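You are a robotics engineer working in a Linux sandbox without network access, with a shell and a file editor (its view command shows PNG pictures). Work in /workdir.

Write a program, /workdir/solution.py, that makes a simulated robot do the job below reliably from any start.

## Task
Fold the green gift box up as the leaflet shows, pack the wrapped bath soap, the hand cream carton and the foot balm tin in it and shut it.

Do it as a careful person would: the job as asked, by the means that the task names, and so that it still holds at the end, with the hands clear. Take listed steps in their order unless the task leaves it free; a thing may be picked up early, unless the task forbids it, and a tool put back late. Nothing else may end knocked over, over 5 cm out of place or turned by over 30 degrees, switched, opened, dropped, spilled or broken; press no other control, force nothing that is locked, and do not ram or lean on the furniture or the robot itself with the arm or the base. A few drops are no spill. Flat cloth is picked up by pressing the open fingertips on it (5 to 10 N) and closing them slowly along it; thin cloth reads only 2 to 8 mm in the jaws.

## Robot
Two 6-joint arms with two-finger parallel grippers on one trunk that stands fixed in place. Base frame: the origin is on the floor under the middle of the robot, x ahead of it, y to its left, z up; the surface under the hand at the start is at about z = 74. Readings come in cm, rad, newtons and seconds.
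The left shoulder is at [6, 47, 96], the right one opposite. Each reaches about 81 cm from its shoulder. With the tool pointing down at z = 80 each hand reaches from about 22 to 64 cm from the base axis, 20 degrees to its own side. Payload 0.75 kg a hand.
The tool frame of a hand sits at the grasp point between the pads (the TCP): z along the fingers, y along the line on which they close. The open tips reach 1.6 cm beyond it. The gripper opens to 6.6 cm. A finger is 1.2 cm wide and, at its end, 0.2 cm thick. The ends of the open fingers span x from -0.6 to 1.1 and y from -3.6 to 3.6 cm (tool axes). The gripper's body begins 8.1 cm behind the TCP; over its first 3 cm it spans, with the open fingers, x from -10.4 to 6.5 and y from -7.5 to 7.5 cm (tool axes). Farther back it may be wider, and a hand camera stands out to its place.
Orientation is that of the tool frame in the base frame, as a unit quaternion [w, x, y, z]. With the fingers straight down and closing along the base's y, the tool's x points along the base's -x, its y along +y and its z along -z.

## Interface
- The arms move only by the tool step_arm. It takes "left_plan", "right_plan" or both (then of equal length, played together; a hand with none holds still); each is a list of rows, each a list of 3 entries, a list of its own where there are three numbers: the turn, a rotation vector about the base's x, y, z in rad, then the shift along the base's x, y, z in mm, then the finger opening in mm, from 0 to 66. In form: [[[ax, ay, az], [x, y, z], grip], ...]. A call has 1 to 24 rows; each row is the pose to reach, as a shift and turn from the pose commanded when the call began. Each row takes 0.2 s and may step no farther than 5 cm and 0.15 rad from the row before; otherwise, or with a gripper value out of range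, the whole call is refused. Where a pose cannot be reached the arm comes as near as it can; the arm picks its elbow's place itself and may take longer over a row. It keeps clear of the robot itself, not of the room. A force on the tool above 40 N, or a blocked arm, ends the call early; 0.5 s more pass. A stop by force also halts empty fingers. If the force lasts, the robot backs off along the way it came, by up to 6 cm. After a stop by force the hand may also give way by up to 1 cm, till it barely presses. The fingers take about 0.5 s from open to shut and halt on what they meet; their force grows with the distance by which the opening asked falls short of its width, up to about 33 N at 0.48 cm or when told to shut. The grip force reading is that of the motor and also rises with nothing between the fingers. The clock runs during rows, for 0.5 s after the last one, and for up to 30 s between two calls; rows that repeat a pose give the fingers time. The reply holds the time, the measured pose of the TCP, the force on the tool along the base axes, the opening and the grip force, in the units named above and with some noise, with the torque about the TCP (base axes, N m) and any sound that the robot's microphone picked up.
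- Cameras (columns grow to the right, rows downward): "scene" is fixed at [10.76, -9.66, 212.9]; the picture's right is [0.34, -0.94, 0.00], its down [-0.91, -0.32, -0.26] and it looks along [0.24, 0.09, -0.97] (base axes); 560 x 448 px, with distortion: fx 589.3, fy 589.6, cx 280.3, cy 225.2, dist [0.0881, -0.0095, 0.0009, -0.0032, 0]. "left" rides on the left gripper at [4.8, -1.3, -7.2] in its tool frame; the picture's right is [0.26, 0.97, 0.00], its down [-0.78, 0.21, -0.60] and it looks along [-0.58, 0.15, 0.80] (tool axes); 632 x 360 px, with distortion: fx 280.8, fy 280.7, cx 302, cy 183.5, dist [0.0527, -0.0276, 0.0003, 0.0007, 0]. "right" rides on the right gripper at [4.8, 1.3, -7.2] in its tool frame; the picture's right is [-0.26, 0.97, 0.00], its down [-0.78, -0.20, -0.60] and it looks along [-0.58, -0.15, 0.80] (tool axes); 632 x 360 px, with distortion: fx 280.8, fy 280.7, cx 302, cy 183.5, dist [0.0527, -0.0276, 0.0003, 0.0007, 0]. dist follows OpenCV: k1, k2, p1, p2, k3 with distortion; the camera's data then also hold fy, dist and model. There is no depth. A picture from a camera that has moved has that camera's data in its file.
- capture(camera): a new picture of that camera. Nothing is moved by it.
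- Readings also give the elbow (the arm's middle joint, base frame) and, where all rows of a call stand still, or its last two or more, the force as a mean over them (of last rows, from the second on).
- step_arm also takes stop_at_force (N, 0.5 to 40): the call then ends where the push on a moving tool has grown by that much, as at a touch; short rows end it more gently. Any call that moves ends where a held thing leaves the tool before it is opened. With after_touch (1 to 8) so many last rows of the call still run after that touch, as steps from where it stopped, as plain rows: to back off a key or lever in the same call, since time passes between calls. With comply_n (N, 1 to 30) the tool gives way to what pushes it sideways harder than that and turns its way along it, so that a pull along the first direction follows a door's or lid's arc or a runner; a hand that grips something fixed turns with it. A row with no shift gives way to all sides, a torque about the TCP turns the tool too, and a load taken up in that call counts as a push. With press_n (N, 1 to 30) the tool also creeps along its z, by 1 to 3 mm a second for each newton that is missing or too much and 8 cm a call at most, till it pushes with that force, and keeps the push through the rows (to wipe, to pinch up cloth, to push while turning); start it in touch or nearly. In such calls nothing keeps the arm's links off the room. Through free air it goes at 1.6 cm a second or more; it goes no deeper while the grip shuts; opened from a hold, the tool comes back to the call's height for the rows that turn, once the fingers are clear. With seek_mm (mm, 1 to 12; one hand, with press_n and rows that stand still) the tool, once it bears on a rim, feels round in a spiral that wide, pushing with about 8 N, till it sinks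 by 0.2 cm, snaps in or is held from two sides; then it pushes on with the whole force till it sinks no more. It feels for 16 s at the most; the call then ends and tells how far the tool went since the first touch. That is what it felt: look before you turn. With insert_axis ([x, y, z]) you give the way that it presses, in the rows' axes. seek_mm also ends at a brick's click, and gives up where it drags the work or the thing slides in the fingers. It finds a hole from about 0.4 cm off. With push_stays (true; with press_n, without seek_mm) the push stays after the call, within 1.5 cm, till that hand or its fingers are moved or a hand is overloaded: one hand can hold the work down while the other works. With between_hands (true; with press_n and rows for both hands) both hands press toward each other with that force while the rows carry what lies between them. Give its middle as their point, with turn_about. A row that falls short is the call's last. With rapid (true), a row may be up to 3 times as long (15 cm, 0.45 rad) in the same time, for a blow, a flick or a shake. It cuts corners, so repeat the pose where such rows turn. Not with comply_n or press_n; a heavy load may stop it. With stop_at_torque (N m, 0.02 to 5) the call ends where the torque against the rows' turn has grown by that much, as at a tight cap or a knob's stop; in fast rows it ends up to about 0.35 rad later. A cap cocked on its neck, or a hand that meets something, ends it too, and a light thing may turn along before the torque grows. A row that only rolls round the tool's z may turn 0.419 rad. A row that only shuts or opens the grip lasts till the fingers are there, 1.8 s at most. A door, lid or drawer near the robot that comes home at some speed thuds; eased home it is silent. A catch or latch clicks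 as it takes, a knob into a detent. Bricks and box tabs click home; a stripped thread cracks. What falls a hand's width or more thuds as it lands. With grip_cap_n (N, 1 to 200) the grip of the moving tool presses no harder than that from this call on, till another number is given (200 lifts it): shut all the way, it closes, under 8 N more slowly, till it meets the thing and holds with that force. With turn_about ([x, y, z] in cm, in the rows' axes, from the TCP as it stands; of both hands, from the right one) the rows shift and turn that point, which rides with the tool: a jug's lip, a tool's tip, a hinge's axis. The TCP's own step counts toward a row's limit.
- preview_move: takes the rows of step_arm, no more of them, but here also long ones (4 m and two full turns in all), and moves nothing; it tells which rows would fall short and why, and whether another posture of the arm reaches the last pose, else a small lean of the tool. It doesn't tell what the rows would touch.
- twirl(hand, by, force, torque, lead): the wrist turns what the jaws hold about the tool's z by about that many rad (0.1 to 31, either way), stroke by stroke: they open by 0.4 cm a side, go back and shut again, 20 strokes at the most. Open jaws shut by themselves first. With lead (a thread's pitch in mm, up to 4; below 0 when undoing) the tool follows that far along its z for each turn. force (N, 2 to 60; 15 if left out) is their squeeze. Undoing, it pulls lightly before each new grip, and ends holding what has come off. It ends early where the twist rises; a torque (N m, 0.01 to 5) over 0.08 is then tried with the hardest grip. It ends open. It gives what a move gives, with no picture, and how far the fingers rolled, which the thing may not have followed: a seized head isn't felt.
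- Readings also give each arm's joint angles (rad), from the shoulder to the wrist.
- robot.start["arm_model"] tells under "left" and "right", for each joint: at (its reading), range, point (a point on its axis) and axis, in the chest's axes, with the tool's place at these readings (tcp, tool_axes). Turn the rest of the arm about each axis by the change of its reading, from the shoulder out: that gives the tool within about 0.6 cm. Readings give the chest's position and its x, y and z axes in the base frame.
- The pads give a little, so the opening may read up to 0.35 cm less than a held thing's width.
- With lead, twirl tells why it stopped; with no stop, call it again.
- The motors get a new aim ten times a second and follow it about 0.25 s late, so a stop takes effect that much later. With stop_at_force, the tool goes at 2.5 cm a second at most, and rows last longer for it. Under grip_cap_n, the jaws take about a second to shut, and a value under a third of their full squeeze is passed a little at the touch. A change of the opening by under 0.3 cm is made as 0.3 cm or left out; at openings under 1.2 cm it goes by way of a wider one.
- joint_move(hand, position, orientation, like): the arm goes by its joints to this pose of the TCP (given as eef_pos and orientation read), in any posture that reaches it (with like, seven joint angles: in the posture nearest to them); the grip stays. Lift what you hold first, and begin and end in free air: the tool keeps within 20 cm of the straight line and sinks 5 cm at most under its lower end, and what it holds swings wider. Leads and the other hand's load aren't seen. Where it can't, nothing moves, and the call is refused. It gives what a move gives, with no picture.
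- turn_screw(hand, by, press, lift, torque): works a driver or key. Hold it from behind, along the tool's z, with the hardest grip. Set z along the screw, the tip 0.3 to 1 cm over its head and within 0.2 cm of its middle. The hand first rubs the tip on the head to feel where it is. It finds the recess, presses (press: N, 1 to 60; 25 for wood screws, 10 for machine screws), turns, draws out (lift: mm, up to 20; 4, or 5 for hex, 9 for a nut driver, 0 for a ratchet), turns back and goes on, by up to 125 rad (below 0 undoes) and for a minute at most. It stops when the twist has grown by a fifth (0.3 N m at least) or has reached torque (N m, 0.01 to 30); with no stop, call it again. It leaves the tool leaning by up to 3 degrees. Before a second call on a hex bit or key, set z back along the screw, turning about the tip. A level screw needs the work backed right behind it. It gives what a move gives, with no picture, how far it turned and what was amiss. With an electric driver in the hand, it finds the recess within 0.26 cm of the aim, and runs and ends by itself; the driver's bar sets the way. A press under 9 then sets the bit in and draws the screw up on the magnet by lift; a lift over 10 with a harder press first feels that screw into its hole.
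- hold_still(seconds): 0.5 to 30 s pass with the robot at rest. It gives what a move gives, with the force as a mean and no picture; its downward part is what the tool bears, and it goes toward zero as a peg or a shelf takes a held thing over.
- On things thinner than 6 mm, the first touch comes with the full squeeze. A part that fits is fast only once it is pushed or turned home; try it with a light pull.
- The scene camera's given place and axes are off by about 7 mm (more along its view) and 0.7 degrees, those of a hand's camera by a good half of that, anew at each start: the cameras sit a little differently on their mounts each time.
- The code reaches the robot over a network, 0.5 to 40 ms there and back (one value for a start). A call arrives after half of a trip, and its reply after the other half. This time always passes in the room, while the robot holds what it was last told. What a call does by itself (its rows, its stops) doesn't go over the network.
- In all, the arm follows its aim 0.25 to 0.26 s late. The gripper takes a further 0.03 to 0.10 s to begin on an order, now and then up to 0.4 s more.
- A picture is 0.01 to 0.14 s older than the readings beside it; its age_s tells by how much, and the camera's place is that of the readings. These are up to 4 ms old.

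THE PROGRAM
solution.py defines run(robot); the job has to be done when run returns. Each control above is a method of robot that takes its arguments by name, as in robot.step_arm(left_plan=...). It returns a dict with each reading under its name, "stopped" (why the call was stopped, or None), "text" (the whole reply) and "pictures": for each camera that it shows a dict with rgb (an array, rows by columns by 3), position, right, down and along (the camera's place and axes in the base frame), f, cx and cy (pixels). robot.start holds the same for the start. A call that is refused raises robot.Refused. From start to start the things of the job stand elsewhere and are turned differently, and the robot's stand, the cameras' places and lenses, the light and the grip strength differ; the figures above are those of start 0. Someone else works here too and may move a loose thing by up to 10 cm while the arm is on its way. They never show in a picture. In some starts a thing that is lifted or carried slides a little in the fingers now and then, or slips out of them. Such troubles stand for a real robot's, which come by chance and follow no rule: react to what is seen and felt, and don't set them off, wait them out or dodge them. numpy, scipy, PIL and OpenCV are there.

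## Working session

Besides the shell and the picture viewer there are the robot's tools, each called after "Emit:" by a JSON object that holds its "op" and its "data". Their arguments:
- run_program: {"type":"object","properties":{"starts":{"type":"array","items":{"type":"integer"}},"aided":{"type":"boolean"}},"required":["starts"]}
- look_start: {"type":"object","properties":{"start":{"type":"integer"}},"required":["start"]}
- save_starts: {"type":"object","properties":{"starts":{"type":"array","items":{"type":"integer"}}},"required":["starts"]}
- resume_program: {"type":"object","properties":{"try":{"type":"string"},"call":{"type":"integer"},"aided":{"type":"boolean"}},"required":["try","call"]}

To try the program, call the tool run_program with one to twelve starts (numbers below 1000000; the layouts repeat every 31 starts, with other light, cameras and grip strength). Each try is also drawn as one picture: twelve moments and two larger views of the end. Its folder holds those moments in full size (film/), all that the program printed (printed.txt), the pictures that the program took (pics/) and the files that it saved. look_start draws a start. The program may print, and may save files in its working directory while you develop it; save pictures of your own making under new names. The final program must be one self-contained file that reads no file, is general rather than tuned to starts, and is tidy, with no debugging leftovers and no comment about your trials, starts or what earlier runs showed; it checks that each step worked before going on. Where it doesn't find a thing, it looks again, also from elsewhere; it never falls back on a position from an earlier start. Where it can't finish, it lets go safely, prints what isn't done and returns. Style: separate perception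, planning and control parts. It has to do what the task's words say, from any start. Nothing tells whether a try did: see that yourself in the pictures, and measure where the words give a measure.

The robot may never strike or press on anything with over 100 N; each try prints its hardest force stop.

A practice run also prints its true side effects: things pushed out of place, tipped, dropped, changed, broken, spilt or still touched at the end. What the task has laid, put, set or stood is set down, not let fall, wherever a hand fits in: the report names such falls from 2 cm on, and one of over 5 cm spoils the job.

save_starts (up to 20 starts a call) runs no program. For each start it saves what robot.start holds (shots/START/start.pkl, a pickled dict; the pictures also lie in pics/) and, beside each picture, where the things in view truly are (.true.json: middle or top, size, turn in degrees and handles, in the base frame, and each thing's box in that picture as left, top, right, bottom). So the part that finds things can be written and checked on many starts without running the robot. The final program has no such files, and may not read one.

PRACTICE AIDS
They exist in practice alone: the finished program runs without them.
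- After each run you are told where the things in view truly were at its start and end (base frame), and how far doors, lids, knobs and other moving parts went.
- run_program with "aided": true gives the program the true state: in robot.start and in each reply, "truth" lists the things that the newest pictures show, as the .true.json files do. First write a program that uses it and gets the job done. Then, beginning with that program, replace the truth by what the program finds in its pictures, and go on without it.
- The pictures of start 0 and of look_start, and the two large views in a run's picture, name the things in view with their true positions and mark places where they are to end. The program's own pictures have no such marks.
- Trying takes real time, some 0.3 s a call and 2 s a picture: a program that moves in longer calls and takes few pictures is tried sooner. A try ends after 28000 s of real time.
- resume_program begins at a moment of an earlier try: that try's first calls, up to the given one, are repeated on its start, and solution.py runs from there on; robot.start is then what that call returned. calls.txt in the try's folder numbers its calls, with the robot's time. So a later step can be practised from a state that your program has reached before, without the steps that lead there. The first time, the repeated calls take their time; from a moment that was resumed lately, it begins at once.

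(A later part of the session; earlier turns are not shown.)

```bash
cd /workdir; ls; wc -l src/*.py; cat src/g_job.py
```

```text
dev
pics
runs
shots
solution.py
src
src_109
src_121
src_124
src_134
start0
tmp
    94 src/a_head.py
   284 src/b_model.py
   475 src/c_see.py
   555 src/d_plan.py
   196 src/e_control.py
   334 src/f_skills.py
   460 src/g_job.py
  2398 total
# ---------------------------------------------------------------- the job

Crease = namedtuple('Crease', 'least aim peak limit')
CREASES = {'side': Crease(82, 85, 140, 145), 'wing': Crease(87, 90, 156, 168), 'flap': Crease(66, 73, 130, 150)}
EARS = ('right back ear', 'left back ear', 'right front ear', 'left front ear')
EAR_LEAST = (87, 87, 83, 83)
FRONT_HINGES = {'front wall': (0, 100), 'wall top': (0, 110), 'inner wall': (0, 115)}
LID_HINGES = {'back wall': (0, 100), 'lid': (-5, 100)}
LATCHED = {'front wall': 90, 'wall top': 86, 'inner wall': 94, 'left side': 89, 'right side': 89,
           'left front ear': 90, 'right front ear': 90}
SHUT = {'back wall': 89, 'lid': 92, 'lid flap': 87, 'left lid wing': 90, 'right lid wing': 90}
SPRUNG = {'back wall': 50, 'lid': 47, 'lid flap': 76}
TABS, TRIES = 2, 10
FAR_RIGHT = np.array([58., -32., TABLE])
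STOWAGE = (0, 1.25), (8.5, 8.25)  # middle and half size of the floor that goods may take up
WALL_TOP = (0, -8.35, 5.6)
FRONT_WORK = [(Front,), (Seat,), (Pin, 'left', (0, 3, CARD))]
RAISING_WORK = [(LidLift,), (LidPush,), (Pin, 'right', (0, 0, CARD))]
PACKING_WORK = [(Pack, name) for name in PACKING]
SHUTTING_WORK = [(LidPush,), (Tuck,)]


def ear_work(name):
    return [(Ear, name), (Pin, 'left', (0, 8, CARD)) if 'front' in name else (Pin, 'right', (0, -8, CARD))]


class Job(Worker):
    """The steps of the job.  Each starts from what it finds, so it can be tried again."""

    def survey(self, pictures):
        """Find the leaflet, the table and the blank, roughly."""
        room = self.room
        for again in (False, True):
            room.leaflet = None
            views = [self.view(camera, None if again else pictures[camera]) for camera in ('scene', *HANDS)]
            room.leaflet = find_leaflet(views) or Leaflet(300, 0, 0)
            for view in views:
                view.hide(room.leaflet)
            found = search_box(views, Box(40, 10), range(-180, 180, 5))
            reversed_ = search_box(views, found, wrap(found.pose[2] + np.arange(135, 226, 5), 360))
            room.box, wrong = min((track_box(views[:1], box, {}, 2) for box in (found, reversed_)), key=lambda f: f[1])
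            room.table = Tabletop(views[0])
            if wrong < (0.1 if again else 0.03):
                return
            self.park(*HANDS)
        raise Trouble('the flat box is nowhere to be seen')

    def calibrate(self):
        """Measure the arms' and cameras' errors against the flat blank, and note where all things are."""
        room, shots = self.room, []
        self.look(drift=2)
        for hand in HANDS:
            self.park(OTHER[hand])
            for way in lookouts(room, hand, self.box.at(0, 2 - 6 * MIRROR[hand])):
                self.travel(hand, way, hold=2)
                picture = self.hands.capture(hand)
                shots.append((hand, self.hands[hand].q, picture))
        self.travel('right', lookouts(room, 'right', FAR_RIGHT)[0])
        beyond = ('right', self.hands['right'].q, self.hands.capture('right'))
        self.park('right')
        if self.look(drift=2) > 1.2:
            raise Setback('the box has been moved')
        picture = self.hands.capture('scene')
        room.box, room.offsets = self.eyes.calibrate(shots, self.view('scene', picture), self.box, room.leaflet)
        for hand in HANDS:
            self.hands[hand].correct(room.offsets[hand], np.zeros(6))
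        views = [self.eyes.scene_view(picture)]
        views += [self.eyes.hand_view(hand, picture, q + room.offsets[hand], 66) for hand, q, picture in (*shots, beyond)]
        room.leaflet = find_leaflet(views[:1] + views[1::3]) or room.leaflet
        for view in views:
            view.hide(room.leaflet)
        views.append(self.view('right'))
        room.table = Tabletop(*views)
        self.seek_goods(self.spot_goods(views[:1] + views[:0:-1], GOOD_SIZES))

    def bend(self, name, later):
        """Work a panel's crease till the panel stays up by itself."""
        crease, plan, hardest = CREASES[name.split()[-1]], None, 0
        peak, hinges = crease.peak, {name: (-3, 125), **{ear: (-27, 7) for ear in EARS if PANELS[ear].parent == name}}
        for stroke in itertools.count():
            if name in self.creased or self.box.angles[name] >= crease.least - max(hardest - 1, 0):
                return self.creased.add(name)
            if stroke == 14:
                raise Cramped(f'the {name} does not stay up')
            if plan is None or self.room.rate(plan) < 0.3:
                self.make_ready([[(Bend, name)], *later])
                plan = self.choose(Bend.options(self.box, name))
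                self.park(OTHER[plan.hand])
                plan = self.approach(plan, lambda plan: plan.keys[0], hinges)
            reached = self.bend_once(plan, peak, (-2.5, -2, -3.2)[stroke % 3])
            self.look(plan.hand, hinges=hinges, drift=1.5)
            plan = plan.again(self.box)
            hardest += reached >= crease.limit
            if reached >= peak:
                peak = min(peak + 1.3 * max(crease.aim - self.box.angles[name], 0), crease.limit)

    def bend_once(self, plan, peak, level):
        """One stroke on a crease, towards `peak` if the panel stands high enough; returns the angle aimed at."""
        hands, hand, arm = self.hands, plan.hand, self.hands[plan.hand]
        rest, width, tilt = max(self.box.angles[plan.name], 0), plan.width, plan.TILT
        first = level if rest < 10 else -1.
        edge = width * cos(rest) + CARD / 2 * sin(rest)
        spot = plan.crease - min(6.1 - edge, 0.8 * width) * plan.out
        hands.go(hand, plan.way(spot + 6 * UP, first, 66), hold=0)
        aim = spot
        for _ in range(3):
            tip = hands.touch(hand, plan.way(aim, first, 66), grip_cap_n=15)
            astray = (tip - spot) @ plan.out
            if astray > -0.25:
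                break
            aim = aim - astray * plan.out
        if abs(tip[2] - spot[2]) > 0.9:
            raise Setback(f'the finger did not come down beside the {plan.name}')
        gap = 10 * ((plan.crease - tip) @ plan.out + edge)
        hands.go(hand, plan.way(tip, first, 66, -22 * UP),
                 *[plan.way(tip, first, g, opening=max(g, gap)) for g in (*np.arange(62, gap - 8, -4.), gap - 9)],
                 hold=3, force_rate=6)

        tip, back = arm.at(fingertip(-plan.sign, arm.gap)), arm.gap / 10 + 0.08 - edge
        height, ways = width * sin(rest), []
        for angle in np.linspace(first, tilt, 14)[1:]:
            slope = np.degrees(np.arcsin(np.clip((height + back * sin(angle)) / width, -1, sin(max(62, rest)))))
            gap = 10 * (back * cos(angle) + width * cos(slope) + CARD / 2 * sin(slope))
            ways.append(plan.way(tip, angle, gap - np.interp(slope, [25, 45, 62], [12, 8, 0]),
                                 np.interp(angle, [5, 30], [-22, -16]) * UP, gap))
        aimed = tilt + slope
        if slope > 52:
            aimed = min(peak, tilt + 90 + 30 * (back > 0.62 * width))
            reach = back * cos(tilt) + width * cos(aimed - tilt)
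            if aimed > tilt + 90:
                reach = back * sin(180 - aimed) / sin(180 - aimed + tilt)
            last = 10 * (reach + CARD / 2)
            ways += [plan.way(tip, tilt, g) for g in (*np.arange(gap - 3.5, last + 3, -3.5), last)]
        try:
            hands.go(hand, *ways, hold=8, grip_cap_n=15 if rest < 46 else 25)
        finally:
            self.release_panel(plan)
        return aimed

    def release_panel(self, plan):
        """Open and right the hand on its inner fingertip before lifting it: a slanting tip may catch in the card."""
        arm = self.hands[plan.hand]
        gaps, tip = np.linspace(min(arm.gap + 4, 65), 66, 8), arm.at(fingertip(-plan.sign, arm.gap))
        angles = np.degrees(np.arcsin(arm.goal.R[:, 2] @ plan.out)) * np.interp(range(9), [1, 4, 8], [1, 0.83, 0.1])
        ways = [plan.way(tip, angle, gap, -10 * UP, ahead)
                for angle, gap, ahead in zip(angles, [arm.goal.gap, *gaps], [*gaps, 66])]
        self.hands.go(plan.hand, *ways, Way(force=ZERO), plan.way(tip + UP, angles[-1], 66),
                      plan.way(tip + 8 * UP, 0, 66), force_rate=7)

    def fold_ear(self, name, later, least):
        hinges, peak = {name: (-30, 125)}, Ear.PEAK
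        for _ in range(4):
            if self.box.angles[name] >= least:
                return
            self.make_ready([ear_work(name), *later])
            plan = self.choose(Ear.options(self.box, name))
            self.unpin(plan.hand)
            flat = self.box.angles['front wall' if 'back' in name else 'back wall'] < 15
            self.pin(plan, [(0, -y * plan.corner[1], CARD) for y in (11.5, 4, 1)] if flat else [WALL_TOP])
            plan = self.approach(plan.again(self.box),
                                 lambda plan: plan.way(self.box.angles[name], 30).shifted(6 * UP),
                                 {name: (max(self.box.angles[name] - 25, -30), self.box.angles[name] + 25)})
            rest = self.box.angles[name]
            side = PANELS[name].parent
            splay = (self.box.on(side, PANELS[name].crease + 2 * PANELS[side].outward)
                     - self.box.folded({side: 90}).on(side, PANELS[name].crease + 2 * PANELS[side].outward))
            self.loosen(hinges)
            self.pinch(plan.hand, plan.way(rest, 30).shifted(splay * FLAT))
            self.hands.go(plan.hand, *[plan.way(angle, 0) for angle in (*np.arange(rest, peak, 6.3), peak)], hold=10)
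            self.hands.go(plan.hand, *[plan.way(angle, 0) for angle in np.linspace(peak, 90, 12)],
                          Way(gap=30), plan.way(90, 50).shifted(6 * UP))
            self.room.box = self.box.folded({name: 90})
            self.look(plan.hand, hinges={**hinges, side: (self.box.angles[side], self.box.angles[side] + 1)})
            peak = Ear.PEAK + 5
        raise Trouble(f'the {name} does not stay in')

    def fold_front(self, later):
        if self.hands.clicks < TABS:
            self.latch_front(self.bring_front_over(later))
        self.room.box, self.loose = self.box.folded(LATCHED), {}
        self.look('right')

    def bring_front_over(self, later):
        """Leaves the right hand pinching the front wall and the inner wall; returns its plan."""
        self.make_ready([FRONT_WORK, *later])
        plan = self.choose(Front.options(self.box))
        self.unpin('right')
        self.pin(plan, [(0, y, CARD) for y in (2, 3.5, 5, 11.5)])
        for _ in range(5):
            plan = self.approach(plan.again(self.box), lambda plan: plan.keys[0], FRONT_HINGES)
            if sum(self.box.angles[name] for name in FRONT_HINGES) > 42:
                self.roll_front(plan)
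                return plan
            self.crease_front(plan)
        raise Trouble('the front wall does not come up')

    def crease_front(self, plan):
        """Lift the inner wall by its edge, take it, and bend the three creases by it."""
        hands, arm = self.hands, self.hands['right']
        hands.go('right', plan.way(-22, 4, 20, 66), hold=0)
        low = hands.touch('right', plan.way(-20.6, 0, 20, 66))[2] - TABLE
        hands.go('right', plan.way(-19.55, low, 20, 66, (8, 2)), speed=0.4, force_rate=2)
        ways = []
        for angle in (*np.arange(2, 26, 2.5), *range(27, 59, 3)):
            y, z = -14.3 - 5.3 * cos(angle), 5.3 * sin(angle)
            ways.append(plan.way(y, z + low, 20, 66, 9 * unit([-8.65 - y, 0.7 * z])))
        hands.go('right', *ways, hold=5)
        hands.go('right', Way(force=ZERO), plan.way(-21, 3 + low, 20, 66), plan.way(-21.5, 1.5 + low, 42, 45))
        hands.settle('right')
        hands.go('right', plan.way(-20.5, 0.45 + low, 42, 45), plan.way(-18.6, 0.45 + low, 42, 45),
                 plan.way(-17.1, 3 + low, 42, 45, (2, -4)), speed=0.6)
        hands.go('right', *[plan.way(-17.1, 3.2 + low, 42, gap, opening=gap + 2) for gap in (36, 27, 18, 9, 0)],
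                 hold=3, grip_cap_n=200)

        def holding(wall, bent, *push):
            spot = self.box.to_local(self.box.folded({'front wall': wall, 'wall top': bent / 2, 'inner wall': bent / 2})
                                     .on('inner wall', (0, -18.23, 0)))
            return plan.way(spot[1], spot[2] + low, np.clip(90 - wall - bent, -20, 42), 0, push)

        if arm.gap > 1.2:
            keys = [(15, 30, 2, -3), (8, 60, 6, 2), (3, 90, 8, 3), (0, 100, 10, 3)]
            hands.go('right', *[holding(*key) for key in between(keys, 7)], hold=10)
            keys = [(0, 88, 0, 0), (25, 75, 2, -5), (55, 58, 4, -5), (55, 58, 4, -5), (25, 75, 0, 0)]
            hands.go('right', *[holding(*key) for key in between(keys, 7)])
        hands.go('right', Way(gap=40, force=ZERO), Way(arm.goal.p - 4 * arm.goal.R[:, 2]), plan.keys[0])

    def roll_front(self, plan):
        """Push the front wall up with one finger while the other brings the inner wall down, and pinch both."""
        hands, arm = self.hands, self.hands['right']
        hands.go('right', plan.rolling(-21.5, 7, 48, 20), plan.rolling(-20.5, 2.6, 56, 20),
                 plan.rolling(-18.5, 2.1, 56, 20), *[plan.rolling(-18.5, 2.1, 56, gap) for gap in (30, 40, 50)])
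        hands.settle('right')
        keys = [(-18.5, 2.1, 56, 50, 0, 0), (-15.3, 3.2, 57, 59, 1, 0), (-11.2, 3.7, 57, 60, 1, 0),
                (-9.6, 3.6, 55, 58, 1, 1), (-9.1, 3.4, 43, 53, 0, 3), (-9, 3.3, 30, 46, 0, 4),
                (-9, 3.3, 10, 41, 0, 6), (-9, 3.2, -10, 30, 2, 4), (-8.9, 2.9, 0, 12, 2, 0)]
        hands.go('right', *[plan.rolling(*key[:4], key[4:]) for key in between(keys, 6)], grip_cap_n=200)
        for tilt in (-12, 0):
            hands.go('right', plan.rolling(-8.85 + arm.gap / 20, 2.6, tilt, 0, (2, 0)), hold=3)
        if not 5 < arm.gap < 13 or arm.at(TIPS)[2] > TABLE + 4.3:
            raise Setback('the inner wall did not come down')

    def latch_front(self, plan):
        """Press on the wall top and stroke the pinched walls downward till the tabs click."""
        hands = self.hands
        self.room.box = self.box.folded(LATCHED)
        self.unpin('left')
        seat = self.choose(Seat.options(self.box))
        hands.go('right', Way(force=-UP))
        high = hands['right'].goal
        for shift in (0, -0.4, 0.3):
            if hands.clicks >= TABS:
                break
            hands.go('right', Way(gap=0), hold=3, grip_cap_n=200)
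            seat = self.approach(seat, lambda plan: plan.keys[0])
            tip = hands.touch('left', seat.way.shifted(shift * plan.back))
            hands.go('left', Way(tip, force=-25 * UP, point=seat.way.point), hold=2)
            for _ in range(2):
                if hands.clicks < TABS:
                    hands.go('right', Way(gap=0), hold=3, grip_cap_n=15)
                    hands.go('right', Way(high.p - UP, force=-20 * UP), speed=0.3, force_rate=4, hold=2)
                    hands.go('right', Way(hands['right'].pose()[0], force=ZERO), Way(gap=16), force_rate=7, hold=3)
                    hands.go('right', high._replace(gap=16))
            hands.lift_off('left', 3 * UP)
            hands.go('left', seat.keys[0], hold=0)
        hands.go('right', Way(gap=60, force=ZERO), hold=2, grip_cap_n=200)
        hands.lift_off('right', 9 * UP)
        if hands.clicks < TABS:
            raise Setback('the tabs did not click')

    def raise_lid(self, later):
        """Crease the back wall, so that it stands up with the lid."""
        hands, hinges = self.hands, {'back wall': (0, 95), 'lid': (0, 60)}
        for ear in EARS[:2]:
            self.fold_ear(ear, later, 85.5)
        for _ in range(3):
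            self.make_ready([RAISING_WORK, *later])
            lift = self.choose(LidLift.options(self.box))
            self.unpin('left')
            self.pin(lift, [(0, 1, CARD), (0, -1, CARD), (0, -3, CARD)])
            lift = self.approach(lift.again(self.box), lambda plan: plan.way(plan.rest, 30).shifted(7 * UP), hinges)
            self.pinch('left', lift.way(lift.rest, 30), 11)
            hands.go('left', *[lift.way(angle, 0, 7) for angle in np.linspace(lift.rest, lift.TOP, 14)], hold=10)
            hands.go('left', *[lift.way(angle, 0, pull) for angle, pull in np.linspace((lift.TOP, 7), (30, 0), 8)],
                     Way(gap=35))
            hands.go('left', Way(hands['left'].goal.p - 6 * hands['left'].goal.R[:, 2]), grip_cap_n=200)
            self.room.box = self.box.folded({'back wall': 30, 'lid': 3, 'lid flap': lift.flap - 4})
            self.approach(self.choose(LidPush.options(self.box)), lambda plan: plan.keys[0], hinges)
            if self.box.on('lid', (0, 30.28, 0))[2] > TABLE + 7:
                return self.unpin('right')
        raise Setback('the lid does not stay up')

    def pack(self, name):
        self.park(*HANDS)
        self.look(drift=2)
        self.station([PACKING_WORK, SHUTTING_WORK])
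        self.spot_goods([self.view('scene')], [name, *self.packed])
        self.move_good(name, lambda: packed_places(self.box, name), into_box=True)
        self.packed.add(name)

    def repack(self):
        """Pack again what is seen outside the box, on another good, or where the flap or a wing is to go."""
        for _ in range(5):
            self.park('left')
            self.travel('right', lookouts(self.room, 'right', self.box.origin)[0])
            self.look('right', drift=2)
            missing = self.spot_goods(self.views[::-1], PACKING)
            seen = [self.room.goods[name] for name in PACKING if name not in missing]
            amiss = [good.name for i, good in enumerate(seen)
                     if (np.abs(self.box.to_local(good.ring(0))[:, :2] - STOWAGE[0]) > STOWAGE[1]).any()
                     or any(earlier.gap_to(good) < -0.5 for earlier in seen[:i])]
            if not amiss:
                return
            self.packed.discard(amiss[0])
            self.pack(amiss[0])
        raise Trouble(f'the {amiss[0]} does not lie properly in the box')

    def shut(self):
        self.make_ready([SHUTTING_WORK])
        tuck = self.approach(self.choose(Tuck.options(self.box)), lambda plan: plan.keys[0], LID_HINGES)
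        if self.box.angles['back wall'] + self.box.angles['lid'] < 160:
            self.tuck_flap(tuck, *self.swing_lid(tuck))
            self.check_shut(80)
        self.press_lid(tuck)
        self.check_shut(87)
        self.park('right')

    def check_shut(self, least):
        """See that the lid stays down with no hand on it."""
        self.room.box = self.box.folded(SHUT)
        self.park('left')
        self.travel('right', lookouts(self.room, 'right', self.box.at(0, -4))[1])
        views = [self.view(camera) for camera in ('scene', 'right')]
        fits = [track_box(views, self.box, {'lid': (60, 94)}, 0.8),
                track_box(views, self.box.folded(SPRUNG), LID_HINGES, 0.8)]
        self.room.box, wrong = min(fits, key=lambda fit: fit[1])
        if wrong > 0.1 or self.box.angles['back wall'] + self.box.angles['lid'] < SHUT['back wall'] + least:
            raise Setback('the lid has sprung open')

    def swing_lid(self, tuck):
        """While the right hand steadies the box, get the left one under the lid and bring it half way over.

        Returns the left hand's plan and the angle of the lid that it aims at.
        """
        hands = self.hands
        tip = hands.touch('right', tuck.way(-8.4, 5.6))
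        hands.go('right', Way(tip, force=-15 * UP, point=TIPS))
        push = self.approach(self.choose(LidPush.options(self.box)), lambda plan: plan.keys[0], LID_HINGES)
        wall, lid = self.box.angles['back wall'], self.box.angles['lid']
        if self.box.on('lid', (0, 30.28, 0))[2] < TABLE + 5:
            raise Setback('the lid lies too low')
        if wall + lid > 55:
            hands.go('left', *[push.straddle(50).shifted(back * push.back + up * UP)
                               for back, up in ((15, 2), (10, -1.2))], speed=2)
            hands.settle('left')
            hands.go('left', push.straddle(50).shifted(2.5 * push.back - 0.9 * UP), push.straddle(50, 2), speed=0.7)
        else:
            keys = [(wall, lid, 13, 2.6, 55), (50, max(lid, 10), 12, 0.2, 57), (70, max(lid, 12), 8, 0.2, 57),
                    (85, max(lid, 15), 5, 0.2, 57), (92, max(lid, 20), 4.3, 0.2, 52), (92, 50, 4.3, 0.2, 45)]
            start = push.way(*keys[0])
            hands.go('left', start.shifted(6.5 * push.back + 3.5 * UP), start, speed=2)
            hands.settle('left')
            hands.go('left', *[push.way(*key) for key in between(keys, 7)])
        hands.go('left', *[push.straddle(angle, 0, 3 * i) for i, angle in enumerate((50, 52, 54, 55))], hold=2)
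        hands.go('right', Way(force=ZERO), tuck.way(-13, 7.5))
        for aim in (55, 62, 69, 76):
            hands.go('left', push.straddle(aim, 0, 9), speed=0.3)
            lid = find_lid(self.view('right', leaflet=True), self.box.folded({'back wall': 90}))
            if lid and lid > 49:
                break
        if lid is None or lid > 72:
            raise Setback('the flap does not hang where it can be tucked in')
        self.room.box = self.box.folded({'back wall': 90, 'lid': lid})
        self.look('right')
        return push.again(self.box), aim

    def tuck_flap(self, tuck, push, aim):
        """Bend the flap in with the right hand and guide it into the box, while the left one presses the lid down."""
        hands, tuck = self.hands, tuck.again(self.box)
        lid, flap = self.box.angles['lid'], self.box.angles['lid flap']
        hands.go('right', tuck.on_flap(lid, flap, 2.5), tuck.on_flap(lid, flap, 0.6))
        hands.settle('right')
        bent = min(172 - lid, 113)
        hands.go('right', *[tuck.on_flap(lid, angle, push=force)
                            for angle, force in between([(flap, 0), (bent, 3)], 10)])
        keys = between([(lid, aim, bent, 0, 9), (72, aim + 72 - lid, 112, 2, 9), (73, aim + 84 - lid, 110, 2, 16)], 9)
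        hands.follow({'right': [tuck.on_flap(lid, flap, push=3) for lid, _, flap, _, _ in keys],
                      'left': [push.straddle(lid, forward, down) for _, lid, _, forward, down in keys]}, hold=4)
        hands.go('left', Way(hands['left'].pose()[0], force=-7 * UP))
        hands.go('right', Way(force=ZERO), tuck.way(-11.5, 7.5), speed=1)
        hands.go('left', push.straddle(aim + 88 - lid, 0, 14), speed=0.3, force_rate=3, hold=2)
        hands.lift_off('left', 9 * UP, 66)

    def press_lid(self, tuck):
        """Press the lid home near its front edge."""
        hands, tuck = self.hands, tuck.again(self.box)
        self.travel('right', tuck.way(-5.5, 11.5))
        hands.go('right', tuck.way(-5.5, 5.7), tuck.way(-5.5, 5.7)._replace(force=-8 * UP), speed=0.8, hold=2)
        hands.lift_off('right', 9 * UP)

    def steps(self, pictures):
        """What is to be done, in words and as calls."""
        def side_order():
            sides = ['left side', 'right side']
            return sorted(sides, key=lambda side: -self.room.rate_work([(Bend, side)], self.box.pose[None])[0])

        lid_parts = ('right lid wing', 'left lid wing', 'lid flap')
        works = ([ear_work(name) for name in EARS] + [FRONT_WORK] + [[(Bend, name)] for name in lid_parts]
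                 + [RAISING_WORK, PACKING_WORK, SHUTTING_WORK])
        yield 'find the box', lambda: self.survey(pictures)
        yield 'measure the box and the goods', self.calibrate
        yield 'raise the first side', lambda: self.bend(side_order()[0], [[(Bend, side_order()[1])]])
        yield 'raise the second side', lambda: [self.bend(side, works) for side in side_order()]
        for i, name in enumerate(EARS):
            yield f'fold the {name} in', lambda name=name, i=i: self.fold_ear(name, works[i + 1:], EAR_LEAST[i])
        yield 'roll the front wall over the ears', lambda: self.fold_front(works[5:])
        for i, name in enumerate(lid_parts):
            yield f'fold the {name}', lambda name=name, i=i: self.bend(name, works[6 + i:])
        yield 'raise the back wall and the lid', lambda: self.raise_lid(works[9:])
        for name in PACKING:
            yield f'pack the {name}', lambda name=name: self.pack(name)
        yield 'see that the goods are in the box', self.repack
        yield 'shut the lid', self.shut

    def persist(self, step):
        """Do a step, drawing back and looking anew after each setback."""
        self.loose, self.room.cramped = {}, []
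        for tries in range(TRIES):
            try:
                if tries:
                    self.recover()
                if tries and self.room.goods:
                    self.look_over()
                return step()
            except Setback as setback:
                if tries == TRIES - 1:
                    raise
                print(f'Trying again: {setback}.')
                if isinstance(setback, Cramped):
                    self.room.cramped.append(self.box.pose)


def between(keys, count):
    """`count` steps from each row of numbers to the next."""
    return np.vstack([np.linspace(a, b, count + 1)[1:] for a, b in zip(keys, keys[1:])])


def run(robot):
    job = Job(robot)
    steps = list(job.steps(robot.start['pictures']))
    for i, (_, step) in enumerate(steps):
        try:
            job.persist(step)
        except Trouble as trouble:
            print(f'Stopped: {trouble}. Not done: ' + '; '.join(words for words, _ in steps[i:]) + '.')
            try:
                job.recover()
            except Trouble as further:
                print(f'The hands could not be drawn back: {further}.')
            return
    print('The box is folded, packed and shut.')
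```

```bash
cd /workdir; cat src/e_control.py; cat src/f_skills.py
```

```text
# ---------------------------------------------------------------- control

FRICTION = np.radians([0.2, 0.72, 0.35, 0.05, 0.1, 0.15])
STIFFNESS = np.array([90, 286, 215, 60, 90, 15.])


class Arm:
    """One arm: its readings, its known errors and what it was last told.

    `goal` is where the tool is meant to be and how hard it pushes there.  `command` is the
    pose that the robot is asked for to that end, with sag, friction and push allowed for.
    """

    def __init__(self, hand, reading):
        self.hand = hand
        self.offsets, self.trim, self.lag, self.heading = np.zeros((4, 6))
        self.read(reading)
        self.goal = Way(*self.pose(), 66, ZERO)
        position, axes = camera_pose(reading['pictures'][hand])
        self.from_camera = (self.goal.p - position) @ axes, axes.T @ self.goal.R
        self.command = forward(hand, self.q + SAG)

    def read(self, reading):
        R = Rotation.from_quat(np.roll(reading[f'{self.hand}_orientation'], -1)).as_matrix()
        self.q = inverse(self.hand, np.array(reading[f'{self.hand}_eef_pos']), R)
        self.gap, self.squeeze = 10 * reading[f'{self.hand}_finger_gap'], reading[f'{self.hand}_grasp_force']

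    def read_picture(self, picture):
        position, axes = camera_pose(picture)
        self.q = inverse(self.hand, position + axes @ self.from_camera[0], axes @ self.from_camera[1])

    def pose(self):
        return forward(self.hand, self.q + self.offsets + self.trim)

    def at(self, point):
        p, R = self.pose()
        return p + R @ point

    def balls(self):
        return arm_balls(self.hand, *self.pose(), self.gap)

    def correct(self, offsets, trim):
        """Take on new errors without moving."""
        q = inverse(self.hand, self.goal.p, self.goal.R) + offsets + trim - self.offsets - self.trim
        self.goal = Way(*forward(self.hand, q), self.goal.gap, self.goal.force)
        self.offsets, self.trim = offsets, trim

    def trim_by(self, error):
        """Allow for a small shift and turn of the tool that its camera has shown."""
        J, scale = jacobian(self.hand, self.q) / doubt(0.05, 0.1)[:, None], np.radians(1.5)
        trim = np.linalg.solve(J.T @ J + np.eye(6) / scale ** 2, J.T @ (error / doubt(0.05, 0.1)))
        self.correct(self.offsets, self.trim + trim)

    def wound(self, way):
        """The joint angles for a waypoint, and how far the push winds the soft joints up."""
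        q = inverse(self.hand, way.p, way.R)
        if not way.force.any():
            return q, np.zeros(6)
        return q, way.force @ jacobian(self.hand, q, TIPS)[:3] / 100 / STIFFNESS

    def commands(self, rows):
        before, poses = sum(self.wound(self.goal)), []
        for row in rows:
            q, wind = self.wound(row)
            if norm(forward(self.hand, q)[0] - row.p) > 0.5 or np.abs(q + wind - before).max() > 1:
                raise Setback(f'the {self.hand} hand cannot reach {row.p.round(1)}')
            moving = np.clip(self.heading + (q + wind - before) / 0.002, -1, 1)
            self.heading = np.where(np.abs(wind) > 0.7 * FRICTION, np.sign(wind), moving)
            before = q + wind
            asked = before - self.offsets - self.trim + SAG + self.lag + FRICTION * self.heading
            poses.append(forward(self.hand, np.minimum(asked, JOINT_HIGH - 0.005)))
        return poses


class Hands:
    """Drives both arms along waypoints."""

    def __init__(self, robot):
        self.robot, self.clicks = robot, 0
        self.arms = {hand: Arm(hand, robot.start) for hand in HANDS}

    def __getitem__(self, hand):
        return self.arms[hand]

    def call(self, tool, **arguments):
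        try:
            reply = getattr(self.robot, tool)(**arguments)
        except self.robot.Refused as refusal:
            raise Setback(f'{tool} was refused: {refusal}') from refusal
        for arm in self.arms.values():
            arm.read(reply)
        self.clicks += ' '.join(re.findall('heard:.*', reply['text'])).count('click')
        return reply

    def capture(self, camera):
        picture = self.robot.capture(camera=camera)['pictures'][camera]
        if camera in HANDS:
            self[camera].read_picture(picture)
        return picture

    def wait(self, seconds):
        self.call('hold_still', seconds=seconds)

    def follow(self, plans, speed=3., turn_rate=0.12, force_rate=5., hold=1, by_joints=False, **options):
        """Play a list of waypoints for each hand in `plans`, at so many cm, rad and N a row."""
        rows, last = {hand: [] for hand in plans}, {hand: self[hand].goal for hand in plans}
        for ways in zip(*plans.values()):
            legs = {hand: Leg(hand, last[hand], way, by_joints) for hand, way in zip(plans, ways)}
            count = max(leg.rows(speed, turn_rate, force_rate) for leg in legs.values())
            for hand, leg in legs.items():
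                rows[hand] += [leg.at((i + 1) / count) for i in range(count)]
                last[hand] = rows[hand][-1]
        queue = {}
        for hand in plans:
            rows[hand] += [last[hand]] * hold
            if by_joints:
                self[hand].lag = np.zeros(6)
            queue[hand] = list(zip(rows[hand], self[hand].commands(rows[hand])))
        self.play(queue, options)

    def play(self, queue, options):
        """Send rows until all are done.  A card that slips from the fingers only interrupts them."""
        slips = 0
        while any(queue.values()):
            self.shorten_steps(queue)
            plans = {f'{hand}_plan': [[to_rotvec(R @ self[hand].command[1].T).tolist(),
                                       (10 * (p - self[hand].command[0])).tolist(),
                                       float(np.clip(row.gap, 0, 66))] for row, (p, R) in rows[:24]]
                     for hand, rows in queue.items()}
            reply = self.call('step_arm', **plans, **options)
            stop = re.search(r'in row (\d+)', reply['stopped'] or '')
            short = re.search(r'out of reach.*?row (\d+)', reply['text'])
            done = int(stop.group(1)) - 1 if stop else int(short.group(1)) if short else 24
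            for hand, rows in queue.items():
                if done:
                    self[hand].goal, self[hand].command = rows[:done][-1]
                del rows[:done]
            if reply['stopped']:
                slips, left = slips + 1, max(map(len, queue.values()))
                slipped = 'held thing left' in reply['text'] and slips < 7
                for hand, arm in self.arms.items():
                    if not slipped:
                        arm.goal, arm.lag = Way(*arm.pose(), arm.goal.gap, ZERO), np.zeros(6)
                    elif hand not in queue and arm.goal.force.any():
                        queue[hand] = [(arm.goal, arm.command)] * left
                    arm.command = forward(hand, arm.q + SAG)
                if not slipped:
                    raise Setback(f'a move was stopped: {reply["stopped"]}')
            elif short:
                raise Setback('a pose was out of reach')

    def shorten_steps(self, queue):
        """Halve steps that are longer than a row may be."""
        i = 0
        while i < max(map(len, queue.values())):
            steps = {hand: (rows[i - 1][1] if i else self[hand].command, rows[i][1]) for hand, rows in queue.items()}
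            if all(norm(b[0] - a[0]) < 4.9 and norm(to_rotvec(b[1] @ a[1].T)) < 0.147 for a, b in steps.values()):
                i += 1
                continue
            for hand, (a, b) in steps.items():
                halfway = ((a[0] + b[0]) / 2, from_rotvec(to_rotvec(b[1] @ a[1].T) / 2) @ a[1])
                queue[hand].insert(i, (queue[hand][i][0], halfway))

    def go(self, hand, *ways, **options):
        self.follow({hand: ways}, **options)

    def take_bearings(self, hand):
        """In free air, see that the arm is about at its goal; if not, reckon its command anew."""
        arm = self[hand]
        if norm(arm.pose()[0] - arm.goal.p) > 1.2:
            arm.command = forward(hand, arm.q + SAG + arm.lag + FRICTION * arm.heading)
            self.go(hand, Way())

    def settle(self, hand):
        """In free air, take out what the arm falls short of its goal."""
        arm = self[hand]
        for _ in range(3):
            if norm(arm.pose()[0] - arm.goal.p) < 0.12:
                return
            short = inverse(hand, arm.goal.p, arm.goal.R) - arm.offsets - arm.trim - arm.q
            arm.lag = np.clip(arm.lag + short, -0.03, 0.03)
            arm.heading = np.where(np.abs(short) > 0.0015, np.sign(short), arm.heading)
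            self.go(hand, Way())

    def touch(self, hand, way, **options):
        """Come down lightly on what is expected at a waypoint; returns where it was met."""
        self.go(hand, way.shifted(1.2 * UP)._replace(force=ZERO), **options)
        self.settle(hand)
        self.go(hand, way, way._replace(force=-6 * UP), speed=0.6)
        return self[hand].at(way.point)

    def lift_off(self, hand, by, gap=None):
        """Stop pushing and draw back."""
        self.go(hand, Way(gap=gap, force=ZERO), Way(self[hand].pose()[0] + by), force_rate=8, hold=0)


# ---------------------------------------------------------------- skills

class Worker:
    """Looking, getting about, and moving the box and the goods."""

    def __init__(self, robot):
        self.hands, self.eyes, self.room = Hands(robot), Eyes(robot.start['pictures']), Room()
        self.held, self.views, self.loose, self.creased, self.packed = None, [], {}, set(), set()

    @property
    def box(self):
        return self.room.box

    def view(self, camera, picture=None, leaflet=False):
        picture = picture or self.hands.capture(camera)
        if camera == 'scene':
            view = self.eyes.scene_view(picture)
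        else:
            arm = self.hands[camera]
            arm.correct(arm.offsets, np.zeros(6))
            view = self.eyes.hand_view(camera, picture, arm.q + arm.offsets, arm.gap)
        if self.room.leaflet and not leaflet:
            view.hide(self.room.leaflet)
        return view

    def look(self, *hands, hinges=None, drift=0.8):
        """Find the box and some of its hinges anew; returns how far it was from where it was thought.

        The pictures are kept in `views`, with the cameras' places fitted to the box.
        """
        self.views = views = [self.view(camera) for camera in ('scene', *hands)]
        before, free = self.box, [view.free.copy() for view in views]
        self.loosen(hinges or {})
        goods = [packed_places(before, name)[0].bulk() for name in self.packed]
        if self.held:
            p, R = self.hands[self.held.hand].pose()
            goods.append(p + self.held.bulk @ R.T)
        for view in views:
            view.hide(Pieces(goods), view.green < 0.05)
        box, wrong = track_box(views, before, hinges or {}, drift)
        if wrong > 0.05:
            found = search_box(views[:1], box, before.pose[2] + np.arange(-45, 46, 5))
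            start = found if track_box(views, found, hinges or {}, 2)[1] < wrong else before
            box, wrong = track_box(views, start, hinges or {}, 2 if start is found else drift)
        if wrong > 0.25:
            raise Setback('the box does not look as it should')
        self.room.box = box
        for view, pixels in zip(views, free):
            view.free = pixels
        for hand, view in zip(hands, views[1:]):
            self.hands[hand].trim_by(view.error)
        return norm(box.at(0, 10) - before.at(0, 10)) + 0.15 * abs(box.pose[2] - before.pose[2])

    def loosen(self, hinges):
        """Note ranges in which hinges may be found if the present step goes wrong."""
        for name, span in hinges.items():
            span = (*span, *self.loose.get(name, ()))
            self.loose[name] = (min(span), max(span))

    def look_over(self):
        """Find the box anew, and from above how its loose panels now stand."""
        self.look(hinges=self.loose, drift=2)
        if self.loose:
            spot = np.mean([self.box.on(name, PANELS[name].crease) for name in self.loose], axis=0)
            hand = 'left' if self.box.to_local(spot)[1] > 0 else 'right'
            self.travel(hand, lookouts(self.room, hand, spot)[1])
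            self.look(hand, hinges=self.loose)

    def spot_goods(self, views, names, near=None):
        """Note where these goods are seen, near their last places or a point; returns the names of the others."""
        def allowed(point):
            return (self.room.table.inside(point) > -6 and self.room.leaflet.distance(point) > 0
                    and (norm(point - MIDDLE) < 52 if around is None else norm(point - around) < 14))

        for view in views:
            view.hide(outsides(self.box, view.position, *PANELS), view.green > 0.05)
        missing = []
        for name in names:
            around = self.room.goods[name].origin if name in self.room.goods else near
            good = next(filter(None, (find_good(view, name, allowed) for view in views)), None)
            if good:
                self.room.goods[name] = good
            else:
                missing.append(name)
        return missing

    def seek_goods(self, names):
        """Look for goods with the scene camera, and if need be from several places with the hands."""
        missing = self.spot_goods([self.view('scene')], names)
        for hand, x, y in (('right', 38, -28), ('right', 26, -24), ('right', 52, -24), ('right', 40, -6),
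                           ('right', 36, -44), ('left', 36, 6), ('left', 36, 26)):
            if not missing:
                return
            self.travel(hand, lookouts(self.room, hand, np.array([x, y, TABLE]))[0])
            missing = self.spot_goods([self.view(hand), self.view('scene')], missing)
        if missing:
            raise Trouble(f'the {missing[0]} is nowhere to be seen')

    def travel(self, hand, way, load=None, hold=1):
        """Go through free air to a waypoint, sending the other hand off if it is in the way."""
        other = self.hands[OTHER[hand]]
        route, spare = self.room.route(hand, self.hands[hand].goal, way, other.balls(), load)
        if spare < -0.5 and not other.goal.force.any() and way is not PARKING[hand] and not self.parked(other.hand):
            self.park(other.hand)
            route, spare = self.room.route(hand, self.hands[hand].goal, way, other.balls(), load)
        if spare < -2.5:
            raise Setback(f'the {hand} hand has no clear way')
        self.hands.go(hand, *route, speed=4.5, turn_rate=0.135, by_joints=True, hold=hold)
        self.hands.take_bearings(hand)

    def parked(self, hand):
        return norm(self.hands[hand].goal.p - PARKING[hand].p) < 4

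    def unpin(self, hand):
        if self.hands[hand].goal.force.any():
            self.hands.lift_off(hand, 9 * UP)

    def park(self, *hands):
        for hand in hands:
            self.unpin(hand)
            if not self.parked(hand):
                self.travel(hand, PARKING[hand])

    def choose(self, plans, beside=None):
        plan = self.room.best(plans, beside)
        if plan is None:
            raise Cramped('no hand can get at the box there')
        return plan

    def approach(self, plan, hover, hinges=None):
        """Go to `hover(plan)` and look, till the box is where the plan has it; returns the plan as it then is."""
        for _ in range(3):
            self.travel(plan.hand, hover(plan))
            moved = self.look(plan.hand, hinges=hinges)
            plan = plan.again(self.box)
            if moved < 2:
                return plan
            if self.room.rate(plan) < 0:
                break
        raise Setback('the box has been moved')

    def pin(self, plan, spots):
        """Have the other hand hold the box down, clear of a plan's hand."""
        hand = OTHER[plan.hand]
        arm = self.hands[hand]
        if arm.goal.force.any() and apart(plan.balls(), arm.balls()).min() > 3:
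            return
        self.unpin(hand)
        pins = [pin for spot in spots for pin in Pin.options(self.box, hand, spot)]
        pin = self.choose([pin for pin in pins if self.room.rate(pin) > 0 and pin.spares_box()], plan)
        pin = self.approach(pin, lambda pin: pin.keys[0])
        tip = self.hands.touch(hand, pin.way)
        if abs(tip[2] - pin.way.p[2]) > 0.8:
            raise Setback('the finger did not come down on the box')
        self.hands.go(hand, Way(tip, force=-22 * UP, point=TIPS))

    def make_ready(self, works):
        """Bring the box to where the first of the works can be done, and the goods out of its way."""
        self.station(works)
        plans = [self.choose(kind.options(self.box, *given)) for kind, *given in works[0]]
        if not self.clear_goods([plan.balls() for plan in plans]):
            raise Cramped('the goods cannot be put out of the way')

    def station(self, works):
        """Move the box if the first of the works is hard to do there, to a place that also suits the next ones."""
        room = self.room
        for _ in range(8):
            ease = room.rate_work(works[0], self.box.pose[None])[0] * room.roomy(self.box.pose)
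            if ease > room.ENOUGH:
                break
            targets = room.stations(works, max(self.box.angles['left side'], self.box.angles['right side']) > 70)
            if not targets or ease > max(0, room.rate_work(works[0], targets[0][None])[0] - 0.5):
                break
            self.park(*HANDS)
            self.move_box(*room.first_haul(targets))

    def move_box(self, plan, poses):
        hand, sweep = plan.hand, [self.box.moved(pose) for pose in poses[::2]]
        if not self.clear_goods([balls for box in sweep for balls in ((box.cloud()[::2], 1.), plan.again(box).balls())]):
            return self.room.cramped.append(poses[-1])
        plan = self.approach(plan, lambda plan: plan.keys[0])
        poses = np.linspace(self.box.pose, poses[-1], 7)
        if isinstance(plan, Drag):
            self.slide(hand, plan.way, np.r_[poses[-1, :2] - poses[0, :2], 0])
        else:
            self.pinch(hand, plan.way)
            ways = [plan.again(self.box.moved(pose)).way._replace(gap=0) for pose in poses]
            self.hands.go(hand, *[way.shifted(0.3 * UP) for way in ways], ways[-1], speed=1.5, turn_rate=0.06)
            self.hands.go(hand, Way(gap=30), ways[-1].shifted(8 * UP)._replace(gap=30))
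        self.room.box = self.box.moved(poses[-1])
        self.look(hand, drift=2)

    def slide(self, hand, way, shift):
        """Press the fingertips on something and draw it along the table."""
        tip = self.hands.touch(hand, way)
        self.hands.go(hand, Way(tip, force=-11 * UP, point=TIPS), Way(),
                      Way(tip + shift, force=4 * unit(shift) - 11 * UP, point=TIPS), speed=1.1)
        self.hands.lift_off(hand, 8 * UP)

    def pinch(self, hand, way, force=200):
        """Come down over an edge of card and shut the fingers on it."""
        self.hands.go(hand, way.shifted(-3.5 * way.R[:, 2]), way, speed=2)
        self.hands.settle(hand)
        self.hands.go(hand, Way(gap=0), hold=2 if force > 30 else 5, grip_cap_n=force)
        if not 1.2 < self.hands[hand].gap < 6:
            raise Setback('the fingers did not take the card')

    def clear_goods(self, keep_off):
        """Put aside the goods that lie too near some sets of balls; returns whether there was room for that."""
        names = [name for name in GOOD_SIZES if name not in self.packed]
        if names:
            self.spot_goods([self.view('scene')], names)
        for name in names:
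            if name not in self.room.goods:
                self.seek_goods([name])
            good = self.room.goods[name]
            if min(clear_of(balls, good.cloud()).min() for balls in keep_off) < 2:
                self.park('left')
                places = self.room.waiting_places(good, keep_off)
                if not places:
                    return False
                self.move_good(name, lambda: places)
        return True

    def move_good(self, name, targets, into_box=False):
        """Bring a good to one of `targets()` and see that it is there."""
        for _ in range(6):
            plan = self.take(name, targets, into_box)
            if plan and self.put(plan, targets if into_box else None):
                return
        raise Trouble(f'the {name} could not be moved')

    def take(self, name, targets, into_box):
        """Pick a good up; returns the plan for the rest, or None if that is to be tried again."""
        if name not in self.room.goods:
            self.seek_goods([name])
        good = self.room.goods[name]
        plan = self.room.transfer(good, targets(), into_box)
        if plan is None:
            places = self.room.waiting_places(good, [])
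            if into_box and self.room.transfer(good, places):
                self.move_good(name, lambda: places)
            else:
                self.pull_nearer(good)
            return None
        hand, arm = plan.hand, self.hands[plan.hand]
        self.travel(hand, plan.lookout)
        del self.room.goods[name]
        if self.spot_goods([self.view(hand), self.view('scene')], [name], good.origin):
            return None
        seen = plan.again(self.room.goods[name], plan.target)
        if norm(seen.good.origin - good.origin) > 2.5 or abs(seen.good.pose[2] - plan.good.pose[2]) > 15:
            return None
        plan = seen
        self.hands.go(hand, plan.pick.shifted(3 * UP))
        self.hands.settle(hand)
        self.hands.go(hand, plan.pick, speed=1)
        if arm.at(TIPS)[2] < plan.pick.p[2] + 0.8:
            self.hands.go(hand, Way(gap=10 * good.width - 14), hold=5, grip_cap_n=15)
        if not self.grips(hand):
            self.hands.go(hand, plan.pick, plan.lookout)
            return None
        self.held = plan
        del self.room.goods[name]
        self.hands.go(hand, plan.pick.shifted(8.5 * UP)._replace(gap=None), hold=0)
        return plan

    def grips(self, hand):
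        arm = self.hands[hand]
        return arm.squeeze > 4 and arm.gap > arm.goal.gap + 2

    def put(self, plan, targets):
        """Set the held good down; returns whether it is then seen in its place."""
        hand, name = plan.hand, plan.good.name
        gap = self.hands[hand].goal.gap
        if self.grips(hand):
            self.travel(hand, plan.entry.shifted(8.5 * UP)._replace(gap=gap), plan.load)
        if targets and self.grips(hand):
            self.look(hand)
            plan = plan.again(plan.good, targets()[0])
            self.hands.go(hand, plan.entry.shifted(7 * UP)._replace(gap=gap))
            self.hands.settle(hand)
            self.hands.go(hand, plan.entry.shifted(3.2 * UP)._replace(gap=gap))
        if not self.grips(hand):
            self.held = None
            self.hands.go(hand, Way(self.hands[hand].goal.p + 3 * UP, gap=plan.place.gap))
            return False
        self.hands.settle(hand)
        self.set_down(hand, plan.entry, plan.place)
        self.hands.go(hand, plan.place.shifted(7 * UP), plan.review.shifted(0.05 * plan.style[2] * UP))
        if self.spot_goods([self.view(hand)], [name], plan.target.origin):
            self.park(hand)
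            self.seek_goods([name])
        return norm(self.room.goods[name].origin - plan.target.origin) < (2.3 if targets else 3)

    def set_down(self, hand, entry, way):
        shut = way._replace(gap=None)
        self.hands.go(hand, entry.shifted(UP)._replace(gap=None), speed=1.5)
        self.hands.go(hand, shut.shifted(0.8 * UP), shut, shut._replace(force=-4 * UP), speed=0.5)
        self.hands.go(hand, Way(self.hands[hand].pose()[0], gap=way.gap, force=ZERO), hold=2)
        self.held = None

    def pull_nearer(self, good):
        """Slide a good that no hand can take, with the shut fingers on its top."""
        hand, start, end = self.room.pull(good)
        self.travel(hand, start.shifted(8 * UP)._replace(gap=66), hold=3)
        self.spot_goods([self.view(hand)], [good.name], good.origin)
        moved = self.room.goods.pop(good.name).origin - good.origin
        if norm(moved) < 2.5:
            self.hands.go(hand, Way(gap=0), hold=3)
            self.slide(hand, start.shifted(moved - 0.4 * unit(end.p - start.p)), end.p - start.p)
        self.park(hand)

    def recover(self):
        """After a setback: put down what is held, let go and draw both hands back."""
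        if self.held:
            hand, arm = self.held.hand, self.hands[self.held.hand]
            if self.grips(hand):
                self.travel(hand, self.held.pick.shifted(8.5 * UP)._replace(gap=arm.goal.gap), self.held.load)
                self.set_down(hand, self.held.pick, self.held.pick)
            self.held = None
        for hand in HANDS:
            arm = self.hands[hand]
            if not self.parked(hand):
                p, R = arm.pose()
                wider = min(16, 66 - arm.gap) if arm.gap > 1 else 0
                self.hands.go(hand, Way(p + (0.1 + wider / 20 * abs(R[2, 1])) * UP, force=ZERO))
                self.hands.go(hand, Way(gap=arm.gap + wider), grip_cap_n=200)
                back = arm.goal.shifted(3 * UP - 5 * arm.goal.R[:, 2])
                if self.room.ease(hand, back.p, back.R, back.gap) > -1:
                    self.hands.go(hand, back, speed=2, hold=0)
        self.park(*HANDS)
```

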